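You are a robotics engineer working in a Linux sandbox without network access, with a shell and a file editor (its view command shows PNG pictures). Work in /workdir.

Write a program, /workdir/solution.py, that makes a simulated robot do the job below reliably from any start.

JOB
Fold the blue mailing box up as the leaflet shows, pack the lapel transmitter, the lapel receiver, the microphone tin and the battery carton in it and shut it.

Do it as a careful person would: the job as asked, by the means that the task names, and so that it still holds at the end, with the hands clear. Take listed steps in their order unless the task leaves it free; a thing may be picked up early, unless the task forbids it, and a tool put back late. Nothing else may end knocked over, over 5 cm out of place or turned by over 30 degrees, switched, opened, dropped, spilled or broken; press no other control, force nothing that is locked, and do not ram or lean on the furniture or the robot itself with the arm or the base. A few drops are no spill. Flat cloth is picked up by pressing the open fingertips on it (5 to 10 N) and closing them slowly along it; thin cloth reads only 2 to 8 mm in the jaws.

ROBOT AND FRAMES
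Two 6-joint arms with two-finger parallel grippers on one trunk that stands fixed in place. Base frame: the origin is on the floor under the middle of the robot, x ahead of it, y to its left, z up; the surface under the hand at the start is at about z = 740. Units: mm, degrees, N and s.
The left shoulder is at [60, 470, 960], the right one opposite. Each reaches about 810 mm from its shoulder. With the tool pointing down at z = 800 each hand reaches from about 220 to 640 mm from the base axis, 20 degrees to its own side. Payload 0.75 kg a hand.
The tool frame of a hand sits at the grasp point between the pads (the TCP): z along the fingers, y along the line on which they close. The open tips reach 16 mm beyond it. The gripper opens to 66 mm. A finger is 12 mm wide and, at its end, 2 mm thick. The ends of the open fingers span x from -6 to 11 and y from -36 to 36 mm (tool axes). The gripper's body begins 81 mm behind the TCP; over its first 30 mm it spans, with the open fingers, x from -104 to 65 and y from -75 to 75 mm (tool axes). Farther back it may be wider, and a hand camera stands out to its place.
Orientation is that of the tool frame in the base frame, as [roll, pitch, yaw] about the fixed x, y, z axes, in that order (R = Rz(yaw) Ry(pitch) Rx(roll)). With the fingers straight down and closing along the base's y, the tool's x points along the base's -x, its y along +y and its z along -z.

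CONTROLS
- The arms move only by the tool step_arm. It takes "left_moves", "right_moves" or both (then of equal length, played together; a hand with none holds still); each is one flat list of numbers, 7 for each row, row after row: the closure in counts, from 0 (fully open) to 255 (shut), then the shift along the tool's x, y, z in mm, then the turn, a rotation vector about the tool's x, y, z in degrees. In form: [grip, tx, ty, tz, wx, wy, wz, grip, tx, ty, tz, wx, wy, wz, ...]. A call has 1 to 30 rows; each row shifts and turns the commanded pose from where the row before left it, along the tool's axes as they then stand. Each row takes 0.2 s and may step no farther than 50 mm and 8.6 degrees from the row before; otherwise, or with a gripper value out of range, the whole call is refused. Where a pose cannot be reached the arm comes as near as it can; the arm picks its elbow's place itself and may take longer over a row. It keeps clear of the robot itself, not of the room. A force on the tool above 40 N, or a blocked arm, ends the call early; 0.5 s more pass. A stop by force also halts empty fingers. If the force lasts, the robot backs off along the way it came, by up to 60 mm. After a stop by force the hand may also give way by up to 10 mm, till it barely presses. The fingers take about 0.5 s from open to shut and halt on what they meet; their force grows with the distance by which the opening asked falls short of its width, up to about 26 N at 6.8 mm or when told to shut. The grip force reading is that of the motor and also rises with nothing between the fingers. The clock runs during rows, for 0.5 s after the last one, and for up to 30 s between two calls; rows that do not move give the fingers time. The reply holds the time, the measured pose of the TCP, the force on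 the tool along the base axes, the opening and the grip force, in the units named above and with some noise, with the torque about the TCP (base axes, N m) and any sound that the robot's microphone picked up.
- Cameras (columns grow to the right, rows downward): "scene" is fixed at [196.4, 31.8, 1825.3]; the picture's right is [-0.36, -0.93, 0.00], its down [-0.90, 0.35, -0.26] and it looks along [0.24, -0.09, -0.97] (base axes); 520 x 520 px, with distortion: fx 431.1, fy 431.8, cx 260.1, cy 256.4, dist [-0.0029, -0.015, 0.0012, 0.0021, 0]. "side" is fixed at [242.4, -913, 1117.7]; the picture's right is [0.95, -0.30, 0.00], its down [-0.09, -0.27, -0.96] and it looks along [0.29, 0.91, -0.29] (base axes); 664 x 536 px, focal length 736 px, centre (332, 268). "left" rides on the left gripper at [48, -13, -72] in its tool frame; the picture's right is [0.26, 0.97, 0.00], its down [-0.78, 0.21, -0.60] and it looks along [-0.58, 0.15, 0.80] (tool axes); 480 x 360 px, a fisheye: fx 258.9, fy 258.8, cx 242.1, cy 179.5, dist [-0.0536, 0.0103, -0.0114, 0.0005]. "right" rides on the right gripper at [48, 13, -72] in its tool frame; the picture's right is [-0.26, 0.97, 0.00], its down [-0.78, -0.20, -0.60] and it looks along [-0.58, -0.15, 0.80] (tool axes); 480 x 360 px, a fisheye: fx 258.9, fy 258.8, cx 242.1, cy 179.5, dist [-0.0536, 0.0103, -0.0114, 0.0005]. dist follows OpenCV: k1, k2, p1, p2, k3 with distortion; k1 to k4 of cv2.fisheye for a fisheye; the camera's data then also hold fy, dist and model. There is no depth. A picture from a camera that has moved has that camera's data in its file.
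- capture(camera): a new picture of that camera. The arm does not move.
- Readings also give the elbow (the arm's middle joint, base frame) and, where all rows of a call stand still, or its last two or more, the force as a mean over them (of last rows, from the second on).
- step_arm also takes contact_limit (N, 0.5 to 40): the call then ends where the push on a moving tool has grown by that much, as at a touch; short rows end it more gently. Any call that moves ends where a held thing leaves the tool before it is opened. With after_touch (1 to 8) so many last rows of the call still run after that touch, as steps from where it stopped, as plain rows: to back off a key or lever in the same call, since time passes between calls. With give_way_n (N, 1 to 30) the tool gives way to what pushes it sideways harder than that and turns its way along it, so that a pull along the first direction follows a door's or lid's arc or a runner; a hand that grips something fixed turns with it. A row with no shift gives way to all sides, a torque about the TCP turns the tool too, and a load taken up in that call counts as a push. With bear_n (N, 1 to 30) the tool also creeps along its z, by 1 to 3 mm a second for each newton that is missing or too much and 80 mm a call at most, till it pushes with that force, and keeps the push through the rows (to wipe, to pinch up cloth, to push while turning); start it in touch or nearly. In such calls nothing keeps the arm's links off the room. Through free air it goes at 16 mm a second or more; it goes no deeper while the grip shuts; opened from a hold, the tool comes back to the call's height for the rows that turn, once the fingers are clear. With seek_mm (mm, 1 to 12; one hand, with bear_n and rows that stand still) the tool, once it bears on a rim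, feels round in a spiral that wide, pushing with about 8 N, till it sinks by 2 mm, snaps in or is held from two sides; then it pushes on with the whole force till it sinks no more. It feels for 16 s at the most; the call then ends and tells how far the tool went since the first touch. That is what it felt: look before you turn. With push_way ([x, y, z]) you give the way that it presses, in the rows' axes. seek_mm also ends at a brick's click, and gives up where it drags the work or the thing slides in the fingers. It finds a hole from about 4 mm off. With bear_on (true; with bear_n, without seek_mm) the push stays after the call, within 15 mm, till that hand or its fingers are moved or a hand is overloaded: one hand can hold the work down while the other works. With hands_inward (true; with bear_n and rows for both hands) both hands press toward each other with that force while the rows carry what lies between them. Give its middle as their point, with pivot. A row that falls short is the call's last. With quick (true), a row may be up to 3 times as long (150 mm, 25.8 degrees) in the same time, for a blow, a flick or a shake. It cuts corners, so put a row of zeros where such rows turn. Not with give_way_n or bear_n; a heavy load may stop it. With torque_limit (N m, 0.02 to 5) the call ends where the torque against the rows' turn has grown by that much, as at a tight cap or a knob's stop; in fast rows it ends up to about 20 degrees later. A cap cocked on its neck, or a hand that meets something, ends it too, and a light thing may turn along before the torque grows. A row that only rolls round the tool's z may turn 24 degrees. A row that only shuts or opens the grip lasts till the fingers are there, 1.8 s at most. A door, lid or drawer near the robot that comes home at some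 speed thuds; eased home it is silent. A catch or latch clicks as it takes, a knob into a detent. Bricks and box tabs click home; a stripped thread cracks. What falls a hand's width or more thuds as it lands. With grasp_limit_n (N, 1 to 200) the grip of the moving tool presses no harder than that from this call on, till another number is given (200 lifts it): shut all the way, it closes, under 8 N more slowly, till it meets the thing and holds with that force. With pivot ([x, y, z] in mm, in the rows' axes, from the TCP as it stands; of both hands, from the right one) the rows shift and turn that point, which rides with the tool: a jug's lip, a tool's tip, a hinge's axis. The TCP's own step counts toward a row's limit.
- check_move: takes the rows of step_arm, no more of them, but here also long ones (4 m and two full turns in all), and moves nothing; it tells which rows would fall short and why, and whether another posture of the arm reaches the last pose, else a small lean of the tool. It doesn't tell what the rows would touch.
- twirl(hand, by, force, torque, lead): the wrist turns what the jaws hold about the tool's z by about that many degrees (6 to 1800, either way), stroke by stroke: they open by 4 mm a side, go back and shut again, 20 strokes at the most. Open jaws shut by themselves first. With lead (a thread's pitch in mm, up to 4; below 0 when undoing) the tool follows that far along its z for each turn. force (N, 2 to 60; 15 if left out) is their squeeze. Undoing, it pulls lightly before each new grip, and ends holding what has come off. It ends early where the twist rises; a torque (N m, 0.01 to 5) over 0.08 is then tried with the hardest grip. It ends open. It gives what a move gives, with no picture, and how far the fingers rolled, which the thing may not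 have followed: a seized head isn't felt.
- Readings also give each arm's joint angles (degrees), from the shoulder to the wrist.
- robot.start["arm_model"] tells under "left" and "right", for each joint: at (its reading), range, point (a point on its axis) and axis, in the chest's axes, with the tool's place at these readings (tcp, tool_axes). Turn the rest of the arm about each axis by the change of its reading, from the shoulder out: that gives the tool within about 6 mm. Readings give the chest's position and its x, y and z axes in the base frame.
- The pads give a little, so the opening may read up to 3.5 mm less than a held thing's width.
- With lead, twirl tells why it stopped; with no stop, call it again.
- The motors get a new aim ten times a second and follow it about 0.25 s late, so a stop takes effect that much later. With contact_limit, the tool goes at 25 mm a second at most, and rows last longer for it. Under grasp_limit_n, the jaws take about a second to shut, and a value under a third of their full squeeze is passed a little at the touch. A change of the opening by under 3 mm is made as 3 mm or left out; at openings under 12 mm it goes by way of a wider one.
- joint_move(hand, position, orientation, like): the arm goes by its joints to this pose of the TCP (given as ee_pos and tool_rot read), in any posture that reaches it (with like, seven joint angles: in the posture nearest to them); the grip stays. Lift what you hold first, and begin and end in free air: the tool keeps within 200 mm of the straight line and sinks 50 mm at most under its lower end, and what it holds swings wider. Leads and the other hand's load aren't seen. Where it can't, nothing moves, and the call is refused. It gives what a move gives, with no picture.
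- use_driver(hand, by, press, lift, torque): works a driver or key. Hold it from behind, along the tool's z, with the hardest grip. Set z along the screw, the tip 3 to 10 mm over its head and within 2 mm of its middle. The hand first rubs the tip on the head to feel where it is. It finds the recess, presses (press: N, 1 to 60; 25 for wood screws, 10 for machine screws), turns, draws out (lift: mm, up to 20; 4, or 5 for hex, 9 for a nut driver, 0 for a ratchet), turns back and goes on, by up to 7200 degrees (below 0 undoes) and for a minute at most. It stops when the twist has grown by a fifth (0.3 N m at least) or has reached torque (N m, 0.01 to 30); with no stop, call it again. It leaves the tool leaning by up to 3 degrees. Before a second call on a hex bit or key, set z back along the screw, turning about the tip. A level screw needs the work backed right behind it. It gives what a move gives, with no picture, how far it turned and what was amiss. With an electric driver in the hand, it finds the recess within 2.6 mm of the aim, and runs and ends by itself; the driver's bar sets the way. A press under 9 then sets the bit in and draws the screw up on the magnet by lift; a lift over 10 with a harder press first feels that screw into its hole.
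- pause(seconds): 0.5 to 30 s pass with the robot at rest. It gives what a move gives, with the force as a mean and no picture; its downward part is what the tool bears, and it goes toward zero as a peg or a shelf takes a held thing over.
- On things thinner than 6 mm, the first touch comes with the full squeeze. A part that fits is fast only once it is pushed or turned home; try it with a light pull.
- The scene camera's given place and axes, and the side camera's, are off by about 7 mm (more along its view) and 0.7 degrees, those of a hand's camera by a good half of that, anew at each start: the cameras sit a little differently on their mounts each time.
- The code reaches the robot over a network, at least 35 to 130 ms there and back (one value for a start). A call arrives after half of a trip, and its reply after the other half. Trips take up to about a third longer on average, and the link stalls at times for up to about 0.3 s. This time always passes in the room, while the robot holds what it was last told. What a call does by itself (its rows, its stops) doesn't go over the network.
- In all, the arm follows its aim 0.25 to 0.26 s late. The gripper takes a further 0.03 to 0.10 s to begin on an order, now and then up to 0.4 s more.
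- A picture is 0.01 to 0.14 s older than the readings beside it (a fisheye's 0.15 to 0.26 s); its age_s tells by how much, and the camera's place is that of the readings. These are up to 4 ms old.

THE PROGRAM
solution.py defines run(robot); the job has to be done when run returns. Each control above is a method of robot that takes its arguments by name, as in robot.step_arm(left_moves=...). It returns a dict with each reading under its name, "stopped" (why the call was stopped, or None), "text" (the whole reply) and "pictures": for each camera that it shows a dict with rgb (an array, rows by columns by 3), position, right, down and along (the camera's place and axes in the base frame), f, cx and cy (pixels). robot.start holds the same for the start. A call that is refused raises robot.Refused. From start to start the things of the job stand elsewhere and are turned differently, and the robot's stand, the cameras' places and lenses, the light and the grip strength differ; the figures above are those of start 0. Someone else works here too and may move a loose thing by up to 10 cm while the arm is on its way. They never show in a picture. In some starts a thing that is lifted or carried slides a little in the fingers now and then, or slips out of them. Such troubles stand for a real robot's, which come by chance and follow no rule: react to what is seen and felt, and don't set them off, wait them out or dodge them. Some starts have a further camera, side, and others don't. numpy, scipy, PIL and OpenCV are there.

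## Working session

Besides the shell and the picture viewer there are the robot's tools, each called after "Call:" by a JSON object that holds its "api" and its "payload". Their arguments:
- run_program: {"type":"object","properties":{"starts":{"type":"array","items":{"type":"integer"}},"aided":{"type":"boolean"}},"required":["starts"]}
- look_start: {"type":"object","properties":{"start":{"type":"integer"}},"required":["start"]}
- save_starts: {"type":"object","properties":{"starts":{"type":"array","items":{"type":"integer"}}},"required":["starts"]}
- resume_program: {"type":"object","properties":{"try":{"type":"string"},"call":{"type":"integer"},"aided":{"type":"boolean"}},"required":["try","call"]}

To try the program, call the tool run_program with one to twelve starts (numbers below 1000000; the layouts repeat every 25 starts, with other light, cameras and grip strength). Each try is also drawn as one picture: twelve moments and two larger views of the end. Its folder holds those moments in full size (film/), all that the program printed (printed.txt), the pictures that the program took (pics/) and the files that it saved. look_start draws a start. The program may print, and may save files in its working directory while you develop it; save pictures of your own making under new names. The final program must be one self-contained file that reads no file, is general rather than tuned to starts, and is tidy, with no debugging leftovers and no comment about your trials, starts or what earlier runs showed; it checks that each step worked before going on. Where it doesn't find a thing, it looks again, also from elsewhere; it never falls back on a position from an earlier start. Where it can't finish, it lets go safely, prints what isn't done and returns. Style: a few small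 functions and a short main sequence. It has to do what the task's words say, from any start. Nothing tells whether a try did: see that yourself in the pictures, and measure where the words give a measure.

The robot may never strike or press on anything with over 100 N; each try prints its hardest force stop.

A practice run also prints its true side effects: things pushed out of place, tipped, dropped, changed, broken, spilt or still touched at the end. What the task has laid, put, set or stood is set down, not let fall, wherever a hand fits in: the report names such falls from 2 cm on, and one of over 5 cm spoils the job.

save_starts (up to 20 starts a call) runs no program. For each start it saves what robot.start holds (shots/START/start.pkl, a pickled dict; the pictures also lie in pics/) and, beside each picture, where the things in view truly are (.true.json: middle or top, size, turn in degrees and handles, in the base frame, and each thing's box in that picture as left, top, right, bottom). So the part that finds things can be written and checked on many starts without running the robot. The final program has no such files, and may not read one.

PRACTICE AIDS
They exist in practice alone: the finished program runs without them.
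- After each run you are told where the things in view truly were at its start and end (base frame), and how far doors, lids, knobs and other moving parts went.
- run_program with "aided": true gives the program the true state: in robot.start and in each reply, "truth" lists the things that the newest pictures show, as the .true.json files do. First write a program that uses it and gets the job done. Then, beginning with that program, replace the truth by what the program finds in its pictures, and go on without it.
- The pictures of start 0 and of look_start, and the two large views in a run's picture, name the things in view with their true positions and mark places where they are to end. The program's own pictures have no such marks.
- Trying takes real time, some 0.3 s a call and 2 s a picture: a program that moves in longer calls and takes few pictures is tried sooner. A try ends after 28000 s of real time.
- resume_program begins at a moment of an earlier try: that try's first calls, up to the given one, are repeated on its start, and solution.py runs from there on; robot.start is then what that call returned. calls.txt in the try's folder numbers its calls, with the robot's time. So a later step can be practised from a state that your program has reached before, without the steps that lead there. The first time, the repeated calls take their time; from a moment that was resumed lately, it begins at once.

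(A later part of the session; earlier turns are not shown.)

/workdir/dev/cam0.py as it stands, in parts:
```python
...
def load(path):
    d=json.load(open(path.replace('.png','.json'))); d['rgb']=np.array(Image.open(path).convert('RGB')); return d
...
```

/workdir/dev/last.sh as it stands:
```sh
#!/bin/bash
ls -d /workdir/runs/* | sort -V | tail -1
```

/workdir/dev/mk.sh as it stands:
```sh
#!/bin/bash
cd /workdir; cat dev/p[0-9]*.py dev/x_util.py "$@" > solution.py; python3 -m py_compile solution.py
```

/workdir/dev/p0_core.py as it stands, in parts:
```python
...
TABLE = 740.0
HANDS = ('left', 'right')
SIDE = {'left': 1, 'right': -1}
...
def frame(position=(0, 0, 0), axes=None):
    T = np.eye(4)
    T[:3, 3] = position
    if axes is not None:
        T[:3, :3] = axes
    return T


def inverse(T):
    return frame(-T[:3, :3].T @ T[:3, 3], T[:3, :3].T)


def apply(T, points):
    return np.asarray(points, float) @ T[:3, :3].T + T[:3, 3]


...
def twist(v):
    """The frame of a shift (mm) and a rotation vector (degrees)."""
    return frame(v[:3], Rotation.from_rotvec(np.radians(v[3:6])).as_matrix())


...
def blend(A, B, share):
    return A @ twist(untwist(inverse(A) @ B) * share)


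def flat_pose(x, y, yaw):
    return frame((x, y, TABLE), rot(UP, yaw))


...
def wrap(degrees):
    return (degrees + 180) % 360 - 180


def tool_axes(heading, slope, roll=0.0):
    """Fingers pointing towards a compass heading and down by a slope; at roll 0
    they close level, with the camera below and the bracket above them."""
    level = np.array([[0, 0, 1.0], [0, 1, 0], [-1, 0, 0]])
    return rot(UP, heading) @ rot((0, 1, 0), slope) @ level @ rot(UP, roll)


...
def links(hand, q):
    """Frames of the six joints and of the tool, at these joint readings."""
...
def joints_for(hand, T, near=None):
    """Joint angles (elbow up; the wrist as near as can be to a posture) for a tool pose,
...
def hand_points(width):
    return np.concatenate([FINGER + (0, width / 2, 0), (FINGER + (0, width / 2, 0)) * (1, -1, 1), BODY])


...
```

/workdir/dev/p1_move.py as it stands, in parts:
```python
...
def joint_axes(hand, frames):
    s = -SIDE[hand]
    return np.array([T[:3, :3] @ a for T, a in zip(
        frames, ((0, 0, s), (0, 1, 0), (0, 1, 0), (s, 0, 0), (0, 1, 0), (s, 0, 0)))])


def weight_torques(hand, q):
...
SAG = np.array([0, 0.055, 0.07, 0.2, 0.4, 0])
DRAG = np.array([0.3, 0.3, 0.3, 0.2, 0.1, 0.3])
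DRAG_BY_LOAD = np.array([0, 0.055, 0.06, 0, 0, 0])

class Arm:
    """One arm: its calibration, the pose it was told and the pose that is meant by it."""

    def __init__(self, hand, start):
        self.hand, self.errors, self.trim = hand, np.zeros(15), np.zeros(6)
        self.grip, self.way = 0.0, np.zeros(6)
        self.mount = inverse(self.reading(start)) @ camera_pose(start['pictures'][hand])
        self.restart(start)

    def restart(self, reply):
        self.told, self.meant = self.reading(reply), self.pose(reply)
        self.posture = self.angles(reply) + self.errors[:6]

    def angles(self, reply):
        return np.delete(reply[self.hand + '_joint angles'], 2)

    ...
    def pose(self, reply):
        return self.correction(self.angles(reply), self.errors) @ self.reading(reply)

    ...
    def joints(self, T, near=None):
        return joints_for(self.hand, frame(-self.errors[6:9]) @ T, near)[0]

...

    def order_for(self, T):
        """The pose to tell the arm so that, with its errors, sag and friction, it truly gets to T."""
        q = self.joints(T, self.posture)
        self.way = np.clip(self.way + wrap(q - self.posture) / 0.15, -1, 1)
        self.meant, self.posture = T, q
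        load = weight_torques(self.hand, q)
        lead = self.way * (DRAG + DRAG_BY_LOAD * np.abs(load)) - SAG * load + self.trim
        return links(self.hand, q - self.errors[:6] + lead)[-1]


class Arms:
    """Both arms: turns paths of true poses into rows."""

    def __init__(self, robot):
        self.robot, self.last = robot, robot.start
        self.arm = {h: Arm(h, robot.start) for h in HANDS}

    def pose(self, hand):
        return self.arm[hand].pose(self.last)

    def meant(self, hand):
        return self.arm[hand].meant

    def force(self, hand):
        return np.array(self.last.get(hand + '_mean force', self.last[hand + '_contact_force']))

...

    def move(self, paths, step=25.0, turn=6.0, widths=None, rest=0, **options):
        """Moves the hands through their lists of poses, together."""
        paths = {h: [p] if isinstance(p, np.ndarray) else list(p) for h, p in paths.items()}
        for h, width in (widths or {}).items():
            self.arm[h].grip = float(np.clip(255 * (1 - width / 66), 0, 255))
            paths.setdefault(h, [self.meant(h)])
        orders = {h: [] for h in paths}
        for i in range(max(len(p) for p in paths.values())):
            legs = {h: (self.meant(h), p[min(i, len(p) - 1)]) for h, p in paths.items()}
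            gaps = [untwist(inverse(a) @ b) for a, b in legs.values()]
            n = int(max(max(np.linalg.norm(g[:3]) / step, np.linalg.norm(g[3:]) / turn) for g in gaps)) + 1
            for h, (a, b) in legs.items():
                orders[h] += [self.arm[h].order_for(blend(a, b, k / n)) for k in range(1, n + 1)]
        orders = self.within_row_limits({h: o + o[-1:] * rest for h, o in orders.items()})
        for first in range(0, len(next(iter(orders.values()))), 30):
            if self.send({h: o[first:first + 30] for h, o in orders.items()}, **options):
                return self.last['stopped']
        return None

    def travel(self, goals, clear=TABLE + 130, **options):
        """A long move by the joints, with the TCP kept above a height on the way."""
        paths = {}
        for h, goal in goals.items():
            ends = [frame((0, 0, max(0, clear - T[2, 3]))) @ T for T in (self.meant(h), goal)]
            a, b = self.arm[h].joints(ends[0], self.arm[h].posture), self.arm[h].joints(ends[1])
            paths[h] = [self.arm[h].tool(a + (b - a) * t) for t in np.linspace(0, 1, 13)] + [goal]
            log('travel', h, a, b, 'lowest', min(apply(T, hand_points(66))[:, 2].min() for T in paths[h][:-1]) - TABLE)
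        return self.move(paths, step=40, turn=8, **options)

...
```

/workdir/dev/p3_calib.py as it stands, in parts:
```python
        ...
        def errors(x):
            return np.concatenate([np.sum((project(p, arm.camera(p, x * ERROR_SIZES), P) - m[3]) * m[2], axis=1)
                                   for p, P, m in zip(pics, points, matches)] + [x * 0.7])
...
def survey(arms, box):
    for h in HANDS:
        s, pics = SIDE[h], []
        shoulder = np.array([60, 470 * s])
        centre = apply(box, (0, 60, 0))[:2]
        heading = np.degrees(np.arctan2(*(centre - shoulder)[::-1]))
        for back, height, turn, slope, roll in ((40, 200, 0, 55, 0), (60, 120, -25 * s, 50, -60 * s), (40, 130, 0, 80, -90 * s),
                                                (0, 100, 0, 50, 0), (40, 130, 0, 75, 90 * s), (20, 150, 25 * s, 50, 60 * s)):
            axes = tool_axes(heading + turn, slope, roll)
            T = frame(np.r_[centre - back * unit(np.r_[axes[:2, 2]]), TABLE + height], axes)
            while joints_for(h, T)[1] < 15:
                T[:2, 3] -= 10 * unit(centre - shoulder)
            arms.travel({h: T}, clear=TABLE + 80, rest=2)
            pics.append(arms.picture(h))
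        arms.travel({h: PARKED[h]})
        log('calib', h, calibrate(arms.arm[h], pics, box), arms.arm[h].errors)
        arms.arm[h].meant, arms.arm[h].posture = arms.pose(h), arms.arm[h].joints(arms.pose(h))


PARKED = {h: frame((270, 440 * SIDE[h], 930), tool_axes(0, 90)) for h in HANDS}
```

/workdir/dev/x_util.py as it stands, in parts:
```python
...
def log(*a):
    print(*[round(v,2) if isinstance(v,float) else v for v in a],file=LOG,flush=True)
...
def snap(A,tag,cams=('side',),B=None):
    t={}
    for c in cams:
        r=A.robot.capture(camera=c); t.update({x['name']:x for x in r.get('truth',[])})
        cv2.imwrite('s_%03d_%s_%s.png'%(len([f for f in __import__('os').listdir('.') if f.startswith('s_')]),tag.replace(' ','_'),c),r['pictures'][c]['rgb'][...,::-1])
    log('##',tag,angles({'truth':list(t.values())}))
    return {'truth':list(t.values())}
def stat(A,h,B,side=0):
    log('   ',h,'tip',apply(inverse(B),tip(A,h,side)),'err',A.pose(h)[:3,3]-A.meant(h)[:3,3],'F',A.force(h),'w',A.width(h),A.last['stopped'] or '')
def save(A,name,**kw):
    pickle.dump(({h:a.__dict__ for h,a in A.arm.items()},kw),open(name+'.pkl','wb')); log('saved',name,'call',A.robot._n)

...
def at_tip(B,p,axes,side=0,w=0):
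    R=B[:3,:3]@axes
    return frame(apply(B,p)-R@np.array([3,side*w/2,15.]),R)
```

Call:
{"api": "run_program", "payload": {"starts": [10,7]}}

```text
start 10: the program ran to its end; ended at 156 s after 80 calls; force stops 0; side effects: none; picture: runs/010_start10/film.png
truly, at the start (base frame, mm): blue mailing box middle [388.0, -31.0, 741.0], turned 1.0 degrees; lapel transmitter middle [514.0, -312.0, 750.0], turned -90.0 degrees; blue mailing box inside top [388.0, -30.0, 743.0], turned 1.0 degrees; lapel receiver middle [383.0, -343.0, 750.0], turned -22.0 degrees; microphone tin middle [565.0, 422.0, 749.0], turned -160.0 degrees; battery carton middle [548.0, 304.0, 748.0], turned 34.0 degrees; blue mailing box front wall middle [389.0, -140.0, 741.0], turned to -0.0 degrees (shut 90.0, open 0.0); blue mailing box left lid wing middle [268.0, 182.0, 741.0], turned to 0.0 degrees (shut 90.0, open 0.0); blue mailing box lid middle [385.0, 180.0, 741.0], turned to 0.0 degrees (shut 90.0, open 0.0); blue mailing box back wall middle [387.0, 77.0, 741.0], turned to -0.0 degrees (shut 90.0, open 0.0); blue mailing box wall top middle [390.0, -170.0, 741.0], turned to -0.0 degrees (shut 90.0, open 0.0); blue mailing box left back ear middle [259.0, 74.0, 741.0], turned to 0.0 degrees (shut 90.0, open 0.0); blue mailing box left front ear middle [261.0, -141.0, 741.0], turned to -0.0 degrees (shut 90.0, open 0.0); blue mailing box inner wall middle [390.0, -199.0, 741.0], turned to -0.0 degrees (shut 90.0, open 0.0); blue mailing box left side middle [260.0, -33.0, 741.0], turned to 0.0 degrees (shut 90.0, open 0.0); blue mailing box lid flap middle [384.0, 278.0, 741.0], turned to 0.0 degrees (shut 90.0, open 0.0)
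truly, at the end (base frame, mm): blue mailing box middle [388.0, -31.0, 741.0], turned 1.0 degrees; lapel transmitter middle [514.0, -312.0, 750.0], turned -90.0 degrees; blue mailing box inside top [388.0, -30.0, 743.0], turned 1.0 degrees; lapel receiver middle [383.0, -343.0, 750.0], turned -22.0 degrees; microphone tin middle [565.0, 422.0, 749.0], turned -160.0 degrees; battery carton middle [548.0, 304.0, 748.0], turned 34.0 degrees; blue mailing box lid flap middle [384.0, 278.0, 741.0], turned to 0.0 degrees (shut 90.0, open 0.0); blue mailing box lid middle [385.0, 180.0, 741.0], turned to 0.0 degrees (shut 90.0, open 0.0); blue mailing box right lid wing middle [503.0, 185.0, 741.0], turned to 0.0 degrees (shut 90.0, open 0.0); blue mailing box right front ear middle [517.0, -137.0, 741.0], turned to -0.0 degrees (shut 90.0, open 0.0); blue mailing box inner wall middle [390.0, -199.0, 741.0], turned to -0.0 degrees (shut 90.0, open 0.0); blue mailing box wall top middle [390.0, -170.0, 741.0], turned to -0.0 degrees (shut 90.0, open 0.0); blue mailing box front wall middle [389.0, -140.0, 741.0], turned to -0.0 degrees (shut 90.0, open 0.0); blue mailing box left lid wing middle [268.0, 182.0, 741.0], turned to 0.0 degrees (shut 90.0, open 0.0); blue mailing box back wall middle [387.0, 77.0, 741.0], turned to -0.0 degrees (shut 90.0, open 0.0); blue mailing box right back ear middle [515.0, 78.0, 741.0], turned to 0.0 degrees (shut 90.0, open 0.0)
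truly, parts that move: blue mailing box front wall turns from 90 (shut) to 0 (open) degrees: -0 at the start, -0 to -0 on the way, -0 at the end; blue mailing box left lid wing turns from 90 (shut) to 0 (open) degrees: 0 at the start, 0 to 0 on the way, 0 at the end; blue mailing box lid turns from 90 (shut) to 0 (open) degrees: 0 at the start, 0 to 0 on the way, 0 at the end; blue mailing box back wall turns from 90 (shut) to 0 (open) degrees: -0 at the start, -0 to -0 on the way, -0 at the end; blue mailing box wall top turns from 90 (shut) to 0 (open) degrees: -0 at the start, -0 to -0 on the way, -0 at the end; blue mailing box left back ear turns from 90 (shut) to 0 (open) degrees: 0 at the start, 0 to 0 on the way, 0 at the end; blue mailing box left front ear turns from 90 (shut) to 0 (open) degrees: -0 at the start, -0 to -0 on the way, -0 at the end; blue mailing box inner wall turns from 90 (shut) to 0 (open) degrees: -0 at the start, -0 to -0 on the way, -0 at the end

start 7: the program ran to its end; ended at 156 s after 80 calls; force stops 0; side effects: none; picture: runs/010_start7/film.png
truly, at the start (base frame, mm): blue mailing box middle [424.0, 38.0, 741.0], turned -9.0 degrees; lapel transmitter middle [374.0, -306.0, 750.0], turned 45.0 degrees; blue mailing box inside top [425.0, 40.0, 743.0], turned -9.0 degrees; lapel receiver middle [544.0, -331.0, 750.0], turned -29.0 degrees; microphone tin middle [694.0, 319.0, 749.0], turned -38.0 degrees; battery carton middle [475.0, 491.0, 748.0], turned -116.0 degrees; blue mailing box inner wall middle [398.0, -128.0, 741.0], turned to -0.0 degrees (shut 90.0, open 0.0); blue mailing box wall top middle [403.0, -99.0, 741.0], turned to -0.0 degrees (shut 90.0, open 0.0); blue mailing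 box left front ear middle [281.0, -48.0, 741.0], turned to -0.0 degrees (shut 90.0, open 0.0); blue mailing box front wall middle [408.0, -69.0, 741.0], turned to -0.0 degrees (shut 90.0, open 0.0); blue mailing box left side middle [298.0, 58.0, 741.0], turned to 0.0 degrees (shut 90.0, open 0.0); blue mailing box left back ear middle [314.0, 164.0, 741.0], turned to 0.0 degrees (shut 90.0, open 0.0); blue mailing box right front ear middle [534.0, -88.0, 741.0], turned to -0.0 degrees (shut 90.0, open 0.0); blue mailing box left lid wing middle [341.0, 268.0, 741.0], turned to 0.0 degrees (shut 90.0, open 0.0); blue mailing box back wall middle [441.0, 145.0, 741.0], turned to -0.0 degrees (shut 90.0, open 0.0); blue mailing box lid middle [457.0, 247.0, 741.0], turned to 0.0 degrees (shut 90.0, open 0.0)
truly, at the end (base frame, mm): blue mailing box middle [424.0, 38.0, 741.0], turned -9.0 degrees; lapel transmitter middle [374.0, -306.0, 750.0], turned 45.0 degrees; blue mailing box inside top [425.0, 40.0, 743.0], turned -9.0 degrees; lapel receiver middle [544.0, -331.0, 750.0], turned -29.0 degrees; microphone tin middle [694.0, 319.0, 749.0], turned -38.0 degrees; battery carton middle [475.0, 491.0, 748.0], turned -116.0 degrees; blue mailing box lid flap middle [472.0, 344.0, 741.0], turned to 0.0 degrees (shut 90.0, open 0.0); blue mailing box lid middle [457.0, 247.0, 741.0], turned to 0.0 degrees (shut 90.0, open 0.0); blue mailing box left lid wing middle [341.0, 268.0, 741.0], turned to 0.0 degrees (shut 90.0, open 0.0); blue mailing box right lid wing middle [574.0, 232.0, 741.0], turned to 0.0 degrees (shut 90.0, open 0.0); blue mailing box back wall middle [441.0, 145.0, 741.0], turned to -0.0 degrees (shut 90.0, open 0.0); blue mailing box left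 back ear middle [314.0, 164.0, 741.0], turned to 0.0 degrees (shut 90.0, open 0.0); blue mailing box inner wall middle [398.0, -128.0, 741.0], turned to -0.0 degrees (shut 90.0, open 0.0); blue mailing box right front ear middle [534.0, -88.0, 741.0], turned to -0.0 degrees (shut 90.0, open 0.0); blue mailing box wall top middle [403.0, -99.0, 741.0], turned to -0.0 degrees (shut 90.0, open 0.0); blue mailing box right back ear middle [567.0, 124.0, 741.0], turned to 0.0 degrees (shut 90.0, open 0.0)
truly, parts that move: blue mailing box inner wall turns from 90 (shut) to 0 (open) degrees: -0 at the start, -0 to -0 on the way, -0 at the end; blue mailing box wall top turns from 90 (shut) to 0 (open) degrees: -0 at the start, -0 to -0 on the way, -0 at the end; blue mailing box left front ear turns from 90 (shut) to 0 (open) degrees: -0 at the start, -0 to -0 on the way, -0 at the end; blue mailing box front wall turns from 90 (shut) to 0 (open) degrees: -0 at the start, -0 to -0 on the way, -0 at the end; blue mailing box left side turns from 90 (shut) to 0 (open) degrees: 0 at the start, 0 to 0 on the way, 0 at the end; blue mailing box left back ear turns from 90 (shut) to 0 (open) degrees: 0 at the start, 0 to 0 on the way, 0 at the end; blue mailing box right front ear turns from 90 (shut) to 0 (open) degrees: -0 at the start, -0 to -0 on the way, -0 at the end; blue mailing box left lid wing turns from 90 (shut) to 0 (open) degrees: 0 at the start, 0 to 0 on the way, 0 at the end
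```

```bash
cd /workdir; cat > dev/t_sysid.py <<'E'
import sys
for f in ('p0_core','p1_move'): exec(open(f'/workdir/dev/{f}.py').read())
import pickle
np.set_printoptions(precision=2,suppress=True,linewidth=200)
def rd(r,h): return frame(r[h+'_ee_pos'],Rotation.from_euler('xyz',r[h+'_tool_rot'],degrees=True).as_matrix())
for run in sys.argv[1:]:
  st,rec=pickle.load(open(run+'/sysid.pkl','rb'))
  for h in HANDS:
    T0=rd(st,h); told=[T for o,_ in rec for T in o[h]]; ends=np.cumsum([len(o[h]) for o,_ in rec])-1
    Q=np.array([joints_for(h,rd(r,h))[0] for _,r in rec]); q0=joints_for(h,T0)[0]
    QC=np.array([joints_for(h,T)[0] for T in told]); G=np.array([weight_torques(h,q) for q in QC])
    # effect of an error in the first command on the joints
    Js=np.array([[ (joints_for(h,T0@twist(e)@inverse(T0)@T)[0]-q) for e in np.eye(6)*.5] for T,q in zip(told,QC)])*2
    small=np.array([len(o[h])<14 for o,_ in rec])
    def sim(x):
        C=QC+np.einsum('nkj,k->nj',Js,x[:6])+x[6:12]*G; D=np.abs(x[12:18])+x[18:24]*abs(G); q=q0.copy(); out=[]
        for c,d in zip(C,D): q=np.clip(q,c-d,c+d); out.append(q)
        return np.array(out)[ends]
    r=least_squares(lambda x:np.r_[(sim(x)-Q)[small].ravel(),x[6:24]*.05],np.r_[np.zeros(6),SAG,DRAG,DRAG_BY_LOAD],loss='soft_l1',f_scale=.1); x=r.x
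    C0=T0@twist(x[:6]); e=(sim(x)-Q)[small]
    print(h,'cmd0',C0[:3,3]-T0[:3,3],Rotation.from_matrix(C0[:3,:3]).as_euler('xyz',degrees=True),'dq0',q0-joints_for(h,C0)[0],'G0',weight_torques(h,q0),'\n  sag',x[6:12],'drag',abs(x[12:18]),'load',x[18:24],'\n  res',e.std(0),
      'mm',np.array([links(h,a)[-1][:3,3]-links(h,b)[-1][:3,3] for a,b in zip(sim(x)[small],Q[small])]).std(0))
E
python3 dev/t_sysid.py $(ls -d runs/010*); grep STOP runs/010*/log.txt
```

```text
left cmd0 [ 1.11 -1.13  9.13] [-179.82   -0.08  179.99] dq0 [ 0.14  0.59  0.91 -0.25 -0.19 -0.06] G0 [ 0.    6.94  4.24  0.13  0.07 -0.  ] 
  sag [ 0.    0.15  0.08  0.46  0.13 -1.29] drag [0.31 0.17 0.37 0.21 0.08 0.46] load [-0.    0.07  0.01  0.04  0.02 -0.15] 
  res [0.12 0.09 0.16 0.31 0.19 0.36] mm [0.55 0.64 0.62]
right cmd0 [0.79 0.95 8.28] [ 179.99    0.03 -179.61] dq0 [-0.01  0.63  0.65  0.03  0.02 -0.02] G0 [ 0.    7.29  4.23  0.13  0.06 -0.  ] 
  sag [-0.    0.12  0.12  0.25  0.2   0.52] drag [0.33 0.22 0.13 0.17 0.04 0.35] load [-0.    0.06  0.07  0.1   0.17 -0.07] 
  res [0.1  0.12 0.18 0.24 0.18 0.32] mm [0.76 0.6  0.7 ]
left cmd0 [ 0.11 -0.5   9.8 ] [-179.63    0.03 -180.  ] dq0 [ 0.03  0.76  0.91 -0.12 -0.24 -0.19] G0 [ 0.    5.93  4.24  0.12  0.07 -0.  ] 
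  sag [0.   0.19 0.06 0.6  0.23 1.67] drag [0.27 0.2  0.67 0.13 0.06 0.35] load [-0.    0.06 -0.06  0.06  0.1   0.9 ] 
  res [0.14 0.16 0.18 0.35 0.23 0.35] mm [0.75 0.76 1.04]
right cmd0 [0.77 1.38 8.28] [-179.89   -0.08 -179.79] dq0 [-0.01  0.65  0.62 -0.04 -0.04 -0.01] G0 [ 0.    7.44  4.23  0.13  0.06 -0.  ] 
  sag [ 0.    0.13  0.09  0.29  0.22 -0.04] drag [0.37 0.08 0.57 0.16 0.13 0.32] load [-0.    0.07 -0.03  0.02 -0.02 -1.26] 
  res [0.11 0.15 0.23 0.27 0.2  0.32] mm [0.82 0.79 0.79]
```

```bash
cd /workdir; cat > dev/t_sysid2.py <<'E'
import sys
for f in ('p0_core','p1_move'): exec(open(f'/workdir/dev/{f}.py').read())
import pickle
np.set_printoptions(precision=3,suppress=True,linewidth=200)
def rd(r,h): return frame(r[h+'_ee_pos'],Rotation.from_euler('xyz',r[h+'_tool_rot'],degrees=True).as_matrix())
S=[]
for run in sys.argv[1:]:
  st,rec=pickle.load(open(run+'/sysid.pkl','rb'))
  for h in HANDS:
    T0=rd(st,h); E=frame(T0[:3,3]+[.7,-SIDE[h],8.8],tool_axes(0,90))@inverse(T0)
    told=[E@T for o,_ in rec for T in o[h]]; ends=np.cumsum([len(o[h]) for o,_ in rec])-1
    Q=np.array([joints_for(h,rd(r,h))[0] for _,r in rec]); QC=np.array([joints_for(h,T)[0] for T in told]); G=np.array([weight_torques(h,q) for q in QC])
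    tau=[]
    for q,(_,r) in zip(Q,rec):
        L=links(h,q); ax=joint_axes(h,L); P=L[-1][:3,3]
        tau.append([a@(np.cross((P-T[:3,3])/1000,r[h+'_contact_force'])+r[h+'_torque']) for a,T in zip(ax,L)])
    tau=np.array(tau); small=np.array([len(o[h])<14 for o,_ in rec]); D=(Q-QC[ends])[small]
    S.append((QC,G,Q,ends,small,joints_for(h,T0)[0]))
    print(h,'deg/Nm',np.array([np.linalg.lstsq(np.c_[tau[small,j],G[ends][small,j],np.ones(small.sum())],D[:,j],rcond=None)[0] for j in range(6)]).T.round(2).tolist(),tau[small].std(0))
def res(x):
    o=[]
    for QC,G,Q,ends,small,q in S:
        C=QC+x[:6]*G; D=np.abs(x[6:12])+x[12:18]*abs(G); out=[]
        for c,d in zip(C,D): q=np.clip(q,c-d,c+d); out.append(q)
        o.append((np.array(out)[ends]-Q)[small])
    return np.concatenate(o)
r=least_squares(lambda x:np.r_[res(x).ravel(),x*.3],np.r_[SAG,DRAG,DRAG_BY_LOAD],loss='soft_l1',f_scale=.1); print(r.x.reshape(3,6),res(r.x).std(0),res(r.x).mean(0))
E
python3 dev/t_sysid2.py $(ls -d runs/010*)
```

```text
left deg/Nm [[0.15, 0.37, 0.2, -0.62, -0.08, 5.18], [0.0, 0.01, 0.08, 0.71, 0.07, 1.84], [0.02, 0.86, -0.12, 0.4, 0.07, -0.31]] [0.502 0.748 1.963 0.241 1.15  0.064]
right deg/Nm [[0.44, 0.38, 0.2, -0.45, -0.04, 3.33], [0.0, 0.08, -0.06, 0.32, 0.44, 0.23], [-0.02, 0.4, 0.46, 0.17, -0.09, -0.52]] [0.477 0.91  1.995 0.209 1.132 0.083]
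left deg/Nm [[0.1, 0.36, 0.21, -0.57, -0.1, 4.46], [0.0, -0.03, 0.1, 0.6, 0.11, 3.28], [0.02, 1.22, -0.03, 0.5, -0.08, -0.43]] [0.495 0.744 1.985 0.224 1.157 0.053]
right deg/Nm [[0.51, 0.29, 0.2, -0.27, -0.04, 3.81], [0.0, 0.04, -0.13, 0.55, 0.43, 2.0], [0.01, 0.66, 0.67, -0.03, 0.02, -0.04]] [0.485 1.033 2.281 0.221 1.238 0.069]
[[ 0.     0.158  0.065  0.106  0.22  -2.99 ]
 [ 0.325  0.16   0.371  0.182  0.092  0.385]
 [ 0.     0.067  0.017  0.068  0.034 -0.166]] [0.131 0.155 0.223 0.357 0.237 0.422] [ 0.004 -0.006  0.004 -0.072 -0.023  0.238]
```

```bash
cd /workdir; python3 - <<'E'
s=open('dev/p1_move.py').read()
a=s.index('SAG = '); b=s.index('class Arm:')
s=s[:a]+'''def force_torques(hand, q, force):
    frames = links(hand, q)
    arms = (frames[-1][:3, 3] - np.array([T[:3, 3] for T in frames[:6]])) / 1000
    return np.sum(joint_axes(hand, frames) * np.cross(arms, force), axis=1)


SAG = np.array([0, 0.155, 0.07, 0.2, 0.22, 0])
GIVE = np.array([0.5, 0.33, 0.25, 0.8, 0.6, 0])
DRAG = np.array([0.32, 0.16, 0.37, 0.18, 0.09, 0.38])
DRAG_BY_LOAD = np.array([0, 0.067, 0.017, 0.06, 0.03, 0])


'''+s[b:]
s=s.replace("""        self.grip, self.way = 0.0, np.zeros(6)
""","""        self.grip, self.way, self.push = 0.0, np.zeros(6), np.zeros(3)
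""")
s=s.replace("""        self.restart(start)
""","""        self.restart(start)
        self.told = frame(self.told[:3, 3] + (0.7, -SIDE[hand], 8.8), tool_axes(0, 90))
""")
s=s.replace("""        self.posture = self.angles(reply) + self.errors[:6]
""","""        self.posture = self.strained = self.angles(reply) + self.errors[:6]
        self.push = np.zeros(3)
""")
a=s.index('    def order_for'); b=s.index('class Arms:')
s=s[:a]+'''    def order_for(self, T, push):
        """The pose to tell the arm so that, with its errors, sag and friction, it truly
        gets to T and pushes there with that force."""
        q = self.joints(T, self.posture)
        weight, effort = weight_torques(self.hand, q), force_torques(self.hand, q, push)
        strained = q + GIVE * effort
        self.way = np.clip(self.way + wrap(strained - self.strained) / 0.15, -1, 1)
        self.meant, self.posture, self.strained, self.push = T, q, strained, push
        lead = self.way * (DRAG + DRAG_BY_LOAD * np.abs(weight - effort)) - SAG * weight + self.trim
        return links(self.hand, strained - self.errors[:6] + lead)[-1]


'''+s[b:]
s=s.replace("widths=None, rest=0, **options):","widths=None, pushes=None, rest=0, **options):")
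s=s.replace("""        orders = {h: [] for h in paths}
""","""        pushes = {h: np.asarray(f, float) for h, f in (pushes or {}).items()}
        for h in pushes:
            paths.setdefault(h, [self.meant(h)])
        orders = {h: [] for h in paths}
""")
s=s.replace("""            for h, (a, b) in legs.items():
                orders[h] += [self.arm[h].order_for(blend(a, b, k / n)) for k in range(1, n + 1)]
""","""            n = max(n, 3) if pushes and i == 0 else n
            for h, (a, b) in legs.items():
                f, g = self.arm[h].push, pushes.get(h, self.arm[h].push)
                orders[h] += [self.arm[h].order_for(blend(a, b, k / n), f + (g - f) * k / n) for k in range(1, n + 1)]
""")
s=s.replace("            log('travel', h, a, b, 'lowest', min(apply(T, hand_points(66))[:, 2].min() for T in paths[h][:-1]) - TABLE)\n","")
open('dev/p1_move.py','w').write(s)
s=open('dev/p3_calib.py').read()
s=s.replace("        arms.arm[h].meant, arms.arm[h].posture = arms.pose(h), arms.arm[h].joints(arms.pose(h))\n","        arm = arms.arm[h]\n        arm.meant, arm.posture = arms.pose(h), arm.joints(arms.pose(h))\n        arm.strained = arm.posture\n")
open('dev/p3_calib.py','w').write(s)
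E
cat > dev/e3.py <<'E'
def run(robot):
    A=Arms(robot); B=flat_pose(388,-31,0.8)
    A.move(PARKED); survey(A,B); save(A,'cal')
    hold=tool_axes(60,60,0)
    A.travel({'right':at_tip(B,(0,40,60),hold)},widths={'right':0})
    A.move({'right':at_tip(B,(0,40,5),hold)},step=8,rest=2); stat(A,'right',B)
    for f in (8,16,24):
        A.move({'right':at_tip(B,(0,40,3),hold)},pushes={'right':(0,0,-f)},rest=2); stat(A,'right',B)
    save(A,'held')
    for slope,N in ((75,6),(75,12),(55,8),(25,8)):
        sc=tool_axes(-90,slope,90)
        side=1 if sc[2,1]<0 else -1
        P=lambda y,z:at_tip(B,(0,y,z),sc,side,66)
        A.travel({'left':P(345,40)},clear=TABLE+60)
        A.move({'left':P(345,5)},step=8,rest=2); stat(A,'left',B,side)
        A.move({'left':P(345,0.5)},pushes={'left':(0,0,-2)},step=2,rest=2); stat(A,'left',B,side)
        A.move({'left':P(334,0.5)},step=3,rest=2); stat(A,'left',B,side)
        A.move({},pushes={'left':(0,-N,-1)},rest=2); stat(A,'left',B,side)
        for z in (2,5,10):
            A.move({'left':P(334,z)},pushes={'left':(0,-N,0)},step=1,rest=2); stat(A,'left',B,side)
            snap(A,'s%d z%d'%(slope,z),('side',))
        A.move({'left':P(360,30)},pushes={'left':(0,0,0)},step=10,rest=2)
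        snap(A,'free',('side',))
E
dev/mk.sh dev/e3.py
```

```text
(no output)
```

Call:
{"api": "run_program", "payload": {"starts": [10], "aided": true}}

```text
start 10: the program ran to its end; ended at 156 s after 85 calls; force stops 0; side effects: lapel box is still touched; picture: runs/011_start10/film.png
truly, at the start (base frame, mm): blue mailing box middle [388.0, -31.0, 741.0], turned 1.0 degrees; lapel transmitter middle [514.0, -312.0, 750.0], turned -90.0 degrees; blue mailing box inside top [388.0, -30.0, 743.0], turned 1.0 degrees; lapel receiver middle [383.0, -343.0, 750.0], turned -22.0 degrees; microphone tin middle [565.0, 422.0, 749.0], turned -160.0 degrees; battery carton middle [548.0, 304.0, 748.0], turned 34.0 degrees; blue mailing box front wall middle [389.0, -140.0, 741.0], turned to -0.0 degrees (shut 90.0, open 0.0); blue mailing box left lid wing middle [268.0, 182.0, 741.0], turned to 0.0 degrees (shut 90.0, open 0.0); blue mailing box lid middle [385.0, 180.0, 741.0], turned to 0.0 degrees (shut 90.0, open 0.0); blue mailing box back wall middle [387.0, 77.0, 741.0], turned to -0.0 degrees (shut 90.0, open 0.0); blue mailing box wall top middle [390.0, -170.0, 741.0], turned to -0.0 degrees (shut 90.0, open 0.0); blue mailing box left back ear middle [259.0, 74.0, 741.0], turned to 0.0 degrees (shut 90.0, open 0.0); blue mailing box left front ear middle [261.0, -141.0, 741.0], turned to -0.0 degrees (shut 90.0, open 0.0); blue mailing box inner wall middle [390.0, -199.0, 741.0], turned to -0.0 degrees (shut 90.0, open 0.0); blue mailing box left side middle [260.0, -33.0, 741.0], turned to 0.0 degrees (shut 90.0, open 0.0); blue mailing box lid flap middle [384.0, 278.0, 741.0], turned to 0.0 degrees (shut 90.0, open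 0.0)
truly, at the end (base frame, mm): blue mailing box middle [389.0, -30.0, 741.0], turned 1.0 degrees; lapel transmitter middle [514.0, -312.0, 750.0], turned -90.0 degrees; blue mailing box inside top [389.0, -29.0, 743.0], turned 1.0 degrees; lapel receiver middle [383.0, -343.0, 750.0], turned -22.0 degrees; microphone tin middle [565.0, 422.0, 749.0], turned -160.0 degrees; battery carton middle [548.0, 304.0, 748.0], turned 34.0 degrees; blue mailing box back wall middle [387.0, 78.0, 741.0], turned to 0.1 degrees (shut 90.0, open 0.0); blue mailing box lid flap middle [385.0, 279.0, 742.0], turned to 0.0 degrees (shut 90.0, open 0.0); blue mailing box left side middle [260.0, -32.0, 742.0], turned to 0.1 degrees (shut 90.0, open 0.0); blue mailing box right side middle [517.0, -29.0, 742.0], turned to 0.1 degrees (shut 90.0, open 0.0); blue mailing box left back ear middle [259.0, 76.0, 742.0], turned to 0.1 degrees (shut 90.0, open 0.0); blue mailing box front wall middle [390.0, -139.0, 741.0], turned to -0.0 degrees (shut 90.0, open 0.0); blue mailing box right back ear middle [515.0, 79.0, 742.0], turned to 0.1 degrees (shut 90.0, open 0.0); blue mailing box lid middle [386.0, 181.0, 742.0], turned to -0.1 degrees (shut 90.0, open 0.0); blue mailing box wall top middle [390.0, -169.0, 742.0], turned to -0.0 degrees (shut 90.0, open 0.0); blue mailing box left front ear middle [262.0, -140.0, 742.0], turned to -0.0 degrees (shut 90.0, open 0.0)
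truly, parts that move: blue mailing box front wall turns from 90 (shut) to 0 (open) degrees: -0 at the start, -0 to -0 on the way, -0 at the end; blue mailing box left lid wing turns from 90 (shut) to 0 (open) degrees: 0 at the start, 0 to 0 on the way, 0 at the end; blue mailing box lid turns from 90 (shut) to 0 (open) degrees: 0 at the start, -0.1 to 0 on the way, -0.1 at the end; blue mailing box back wall turns from 90 (shut) to 0 (open) degrees: -0 at the start, -0 to 0.1 on the way, 0.1 at the end; blue mailing box wall top turns from 90 (shut) to 0 (open) degrees: -0 at the start, -0 to -0 on the way, -0 at the end; blue mailing box left back ear turns from 90 (shut) to 0 (open) degrees: 0 at the start, 0 to 0.1 on the way, 0.1 at the end; blue mailing box left front ear turns from 90 (shut) to 0 (open) degrees: -0 at the start, -0 to -0 on the way, -0 at the end; blue mailing box inner wall turns from 90 (shut) to 0 (open) degrees: -0 at the start, -0 to -0 on the way, -0 at the end
```

```bash
cd /workdir; R=$(dev/last.sh); cat $R/log.txt
```

```text
calib left (np.float64(0.23130235673731983), 528) [  0.1  -0.2   0.2   0.   -3.4   2.6 -10.6   2.4  -1.4   1.7   0.5   4.9   0.1   0.2   0. ]
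calib right (np.float64(0.17647504652748658), 517) [-0.2  0.  -0.   0.9  1.2 -4.9  5.   0.5  0.5  2.   0.2 -0.9 -0.3 -0.1 -0.1]
saved cal call 28
    right tip [-4.1 41.9  7. ] err [-4.2  1.7  1.9] F [-5.2 -5.7  4.4] w 0.0 
    right tip [-3.9 42.4  6.5] err [-4.   2.2  3.5] F [-1.4 -1.8 14.7] w 0.0 
    right tip [-3.8 42.5  6.3] err [-3.8  2.3  3.3] F [-1.  -0.8 22.9] w 0.0 
    right tip [-3.8 42.6  6. ] err [-3.9  2.4  2.9] F [-4.7 -5.6 35. ] w 0.0 
saved held call 33
    left tip [ -3.3 345.7  22.6] err [-2.2  0.2 17. ] F [-2.3  1.5  2.3] w 65.9 
    left tip [ -3.9 345.7  16.7] err [-2.6  0.1 15.6] F [1.5 0.3 3.1] w 65.9 
    left tip [ -1.8 334.9  17.2] err [-0.6  0.3 16.1] F [-5.2  3.1  2.1] w 65.9 
    left tip [ -1.4 326.3  19.5] err [-0.2 -8.  18.6] F [ 0.5  0.7 -3.4] w 65.9 
    left tip [ -0.7 325.6  21.6] err [ 0.2 -8.7 19.2] F [-0.  1. -5.] w 65.9 
## s75 z2 box [388.0, -31.0, 741.0] yaw 1.0 tilt 0 
    left tip [ -0.8 325.5  24.5] err [ 0.1 -8.8 19.2] F [ 0.9 -0.1 -5.4] w 65.9 
## s75 z5 box [388.0, -31.0, 741.0] yaw 1.0 tilt 0 
    left tip [ -1.  325.4  29.1] err [-0.2 -9.  18.8] F [-0.   1.1 -5.3] w 65.9 
## s75 z10 box [388.0, -31.0, 741.0] yaw 1.0 tilt 0 
## free box [388.0, -31.0, 741.0] yaw 1.0 tilt 0 
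    left tip [ -2.7 345.   23. ] err [-1.5 -0.5 17.4] F [1.4 0.2 3.1] w 65.9 
    left tip [ -5.  346.3  16.5] err [-3.7  0.6 15.3] F [-0.3  0.3  2.7] w 65.9 
    left tip [ -2.1 335.7  17. ] err [-0.9  1.1 15.9] F [-5.2  3.1  2.2] w 65.9 
    left tip [ -1.6 318.1  21.5] err [ -0.9 -16.   20.8] F [-0.4  1.  -4.5] w 65.9 
    left tip [ -1.6 317.2  23.3] err [ -0.8 -16.9  21.2] F [-0.5  0.8 -5.3] w 65.9 
## s75 z2 box [388.0, -31.0, 741.0] yaw 1.0 tilt 0 
    left tip [ -0.5 317.7  26.1] err [ -0.1 -16.4  21. ] F [-0.2  0.9 -5.3] w 65.9 
## s75 z5 box [388.0, -31.0, 741.0] yaw 1.0 tilt 0 
    left tip [ -0.5 317.2  31.2] err [ -0.1 -16.9  21.1] F [ 1.4  0.  -5.3] w 65.9 
## s75 z10 box [388.0, -31.0, 741.0] yaw 1.0 tilt 0 
## free box [388.0, -31.0, 741.0] yaw 1.0 tilt 0 
    left tip [  0.9 347.2  22.8] err [ 1.5  1.6 17.4] F [ 0.  -0.4  3.2] w 65.9 
    left tip [ -1.  348.5  15.5] err [-0.1  2.7 14.6] F [ 0.1 -0.1  3.1] w 65.9 
    left tip [ -0.3 335.2  16.1] err [ 0.8  0.4 15.2] F [-4.7  2.2  2.5] w 65.9 
    left tip [ -3.4 324.1  18.5] err [ -2.3 -10.3  17.8] F [ 0.6  0.7 -4.8] w 65.9 
    left tip [ -2.3 323.5  21.7] err [ -1.5 -10.8  19.5] F [-0.4  0.5 -5. ] w 65.9 
## s55 z2 box [389.0, -31.0, 741.0] yaw 1.0 tilt 0 
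    left tip [ -1.  323.4  25.4] err [ -0.6 -10.8  20.3] F [ 2.4 -0.2 -5.3] w 65.9 
## s55 z5 box [389.0, -31.0, 741.0] yaw 1.0 tilt 0 
    left tip [ -0.4 322.8  30.3] err [ -0.1 -11.3  20.2] F [ 4.3 -0.9 -5.4] w 65.9 
## s55 z10 box [389.0, -31.0, 741.0] yaw 1.0 tilt 0 
## free box [389.0, -31.0, 741.0] yaw 1.0 tilt 0 
    left tip [  0.9 346.4  23. ] err [ 1.   0.7 17.9] F [-3.9 -0.6  4.1] w 65.9 
    left tip [ -0.1 347.1  16.7] err [ 0.   1.4 16.2] F [-3.7 -0.6  4.2] w 65.9 
    left tip [  0.3 335.3  15.7] err [ 0.4  0.4 15.2] F [-0.9  1.   1.9] w 65.9 
    left tip [ -4.2 326.   16.9] err [-3.9 -8.7 16.4] F [-0.4  0.8 -2.1] w 65.9 
    left tip [ -2.9 325.2  20.8] err [-2.6 -9.3 18.7] F [ 2.7  0.6 -5.8] w 65.9 
## s25 z2 box [389.0, -30.0, 741.0] yaw 1.0 tilt 0 
    left tip [ -5.3 325.   24.9] err [-4.7 -9.5 19.9] F [ 2.4  0.9 -5.1] w 65.9 
## s25 z5 box [389.0, -30.0, 741.0] yaw 1.0 tilt 0 
    left tip [ -5.7 325.   29. ] err [-5.3 -9.6 19. ] F [ 3.7  0.4 -6.5] w 65.9 
## s25 z10 box [389.0, -30.0, 741.0] yaw 1.0 tilt 0 
## free box [389.0, -30.0, 741.0] yaw 1.0 tilt 0 
```

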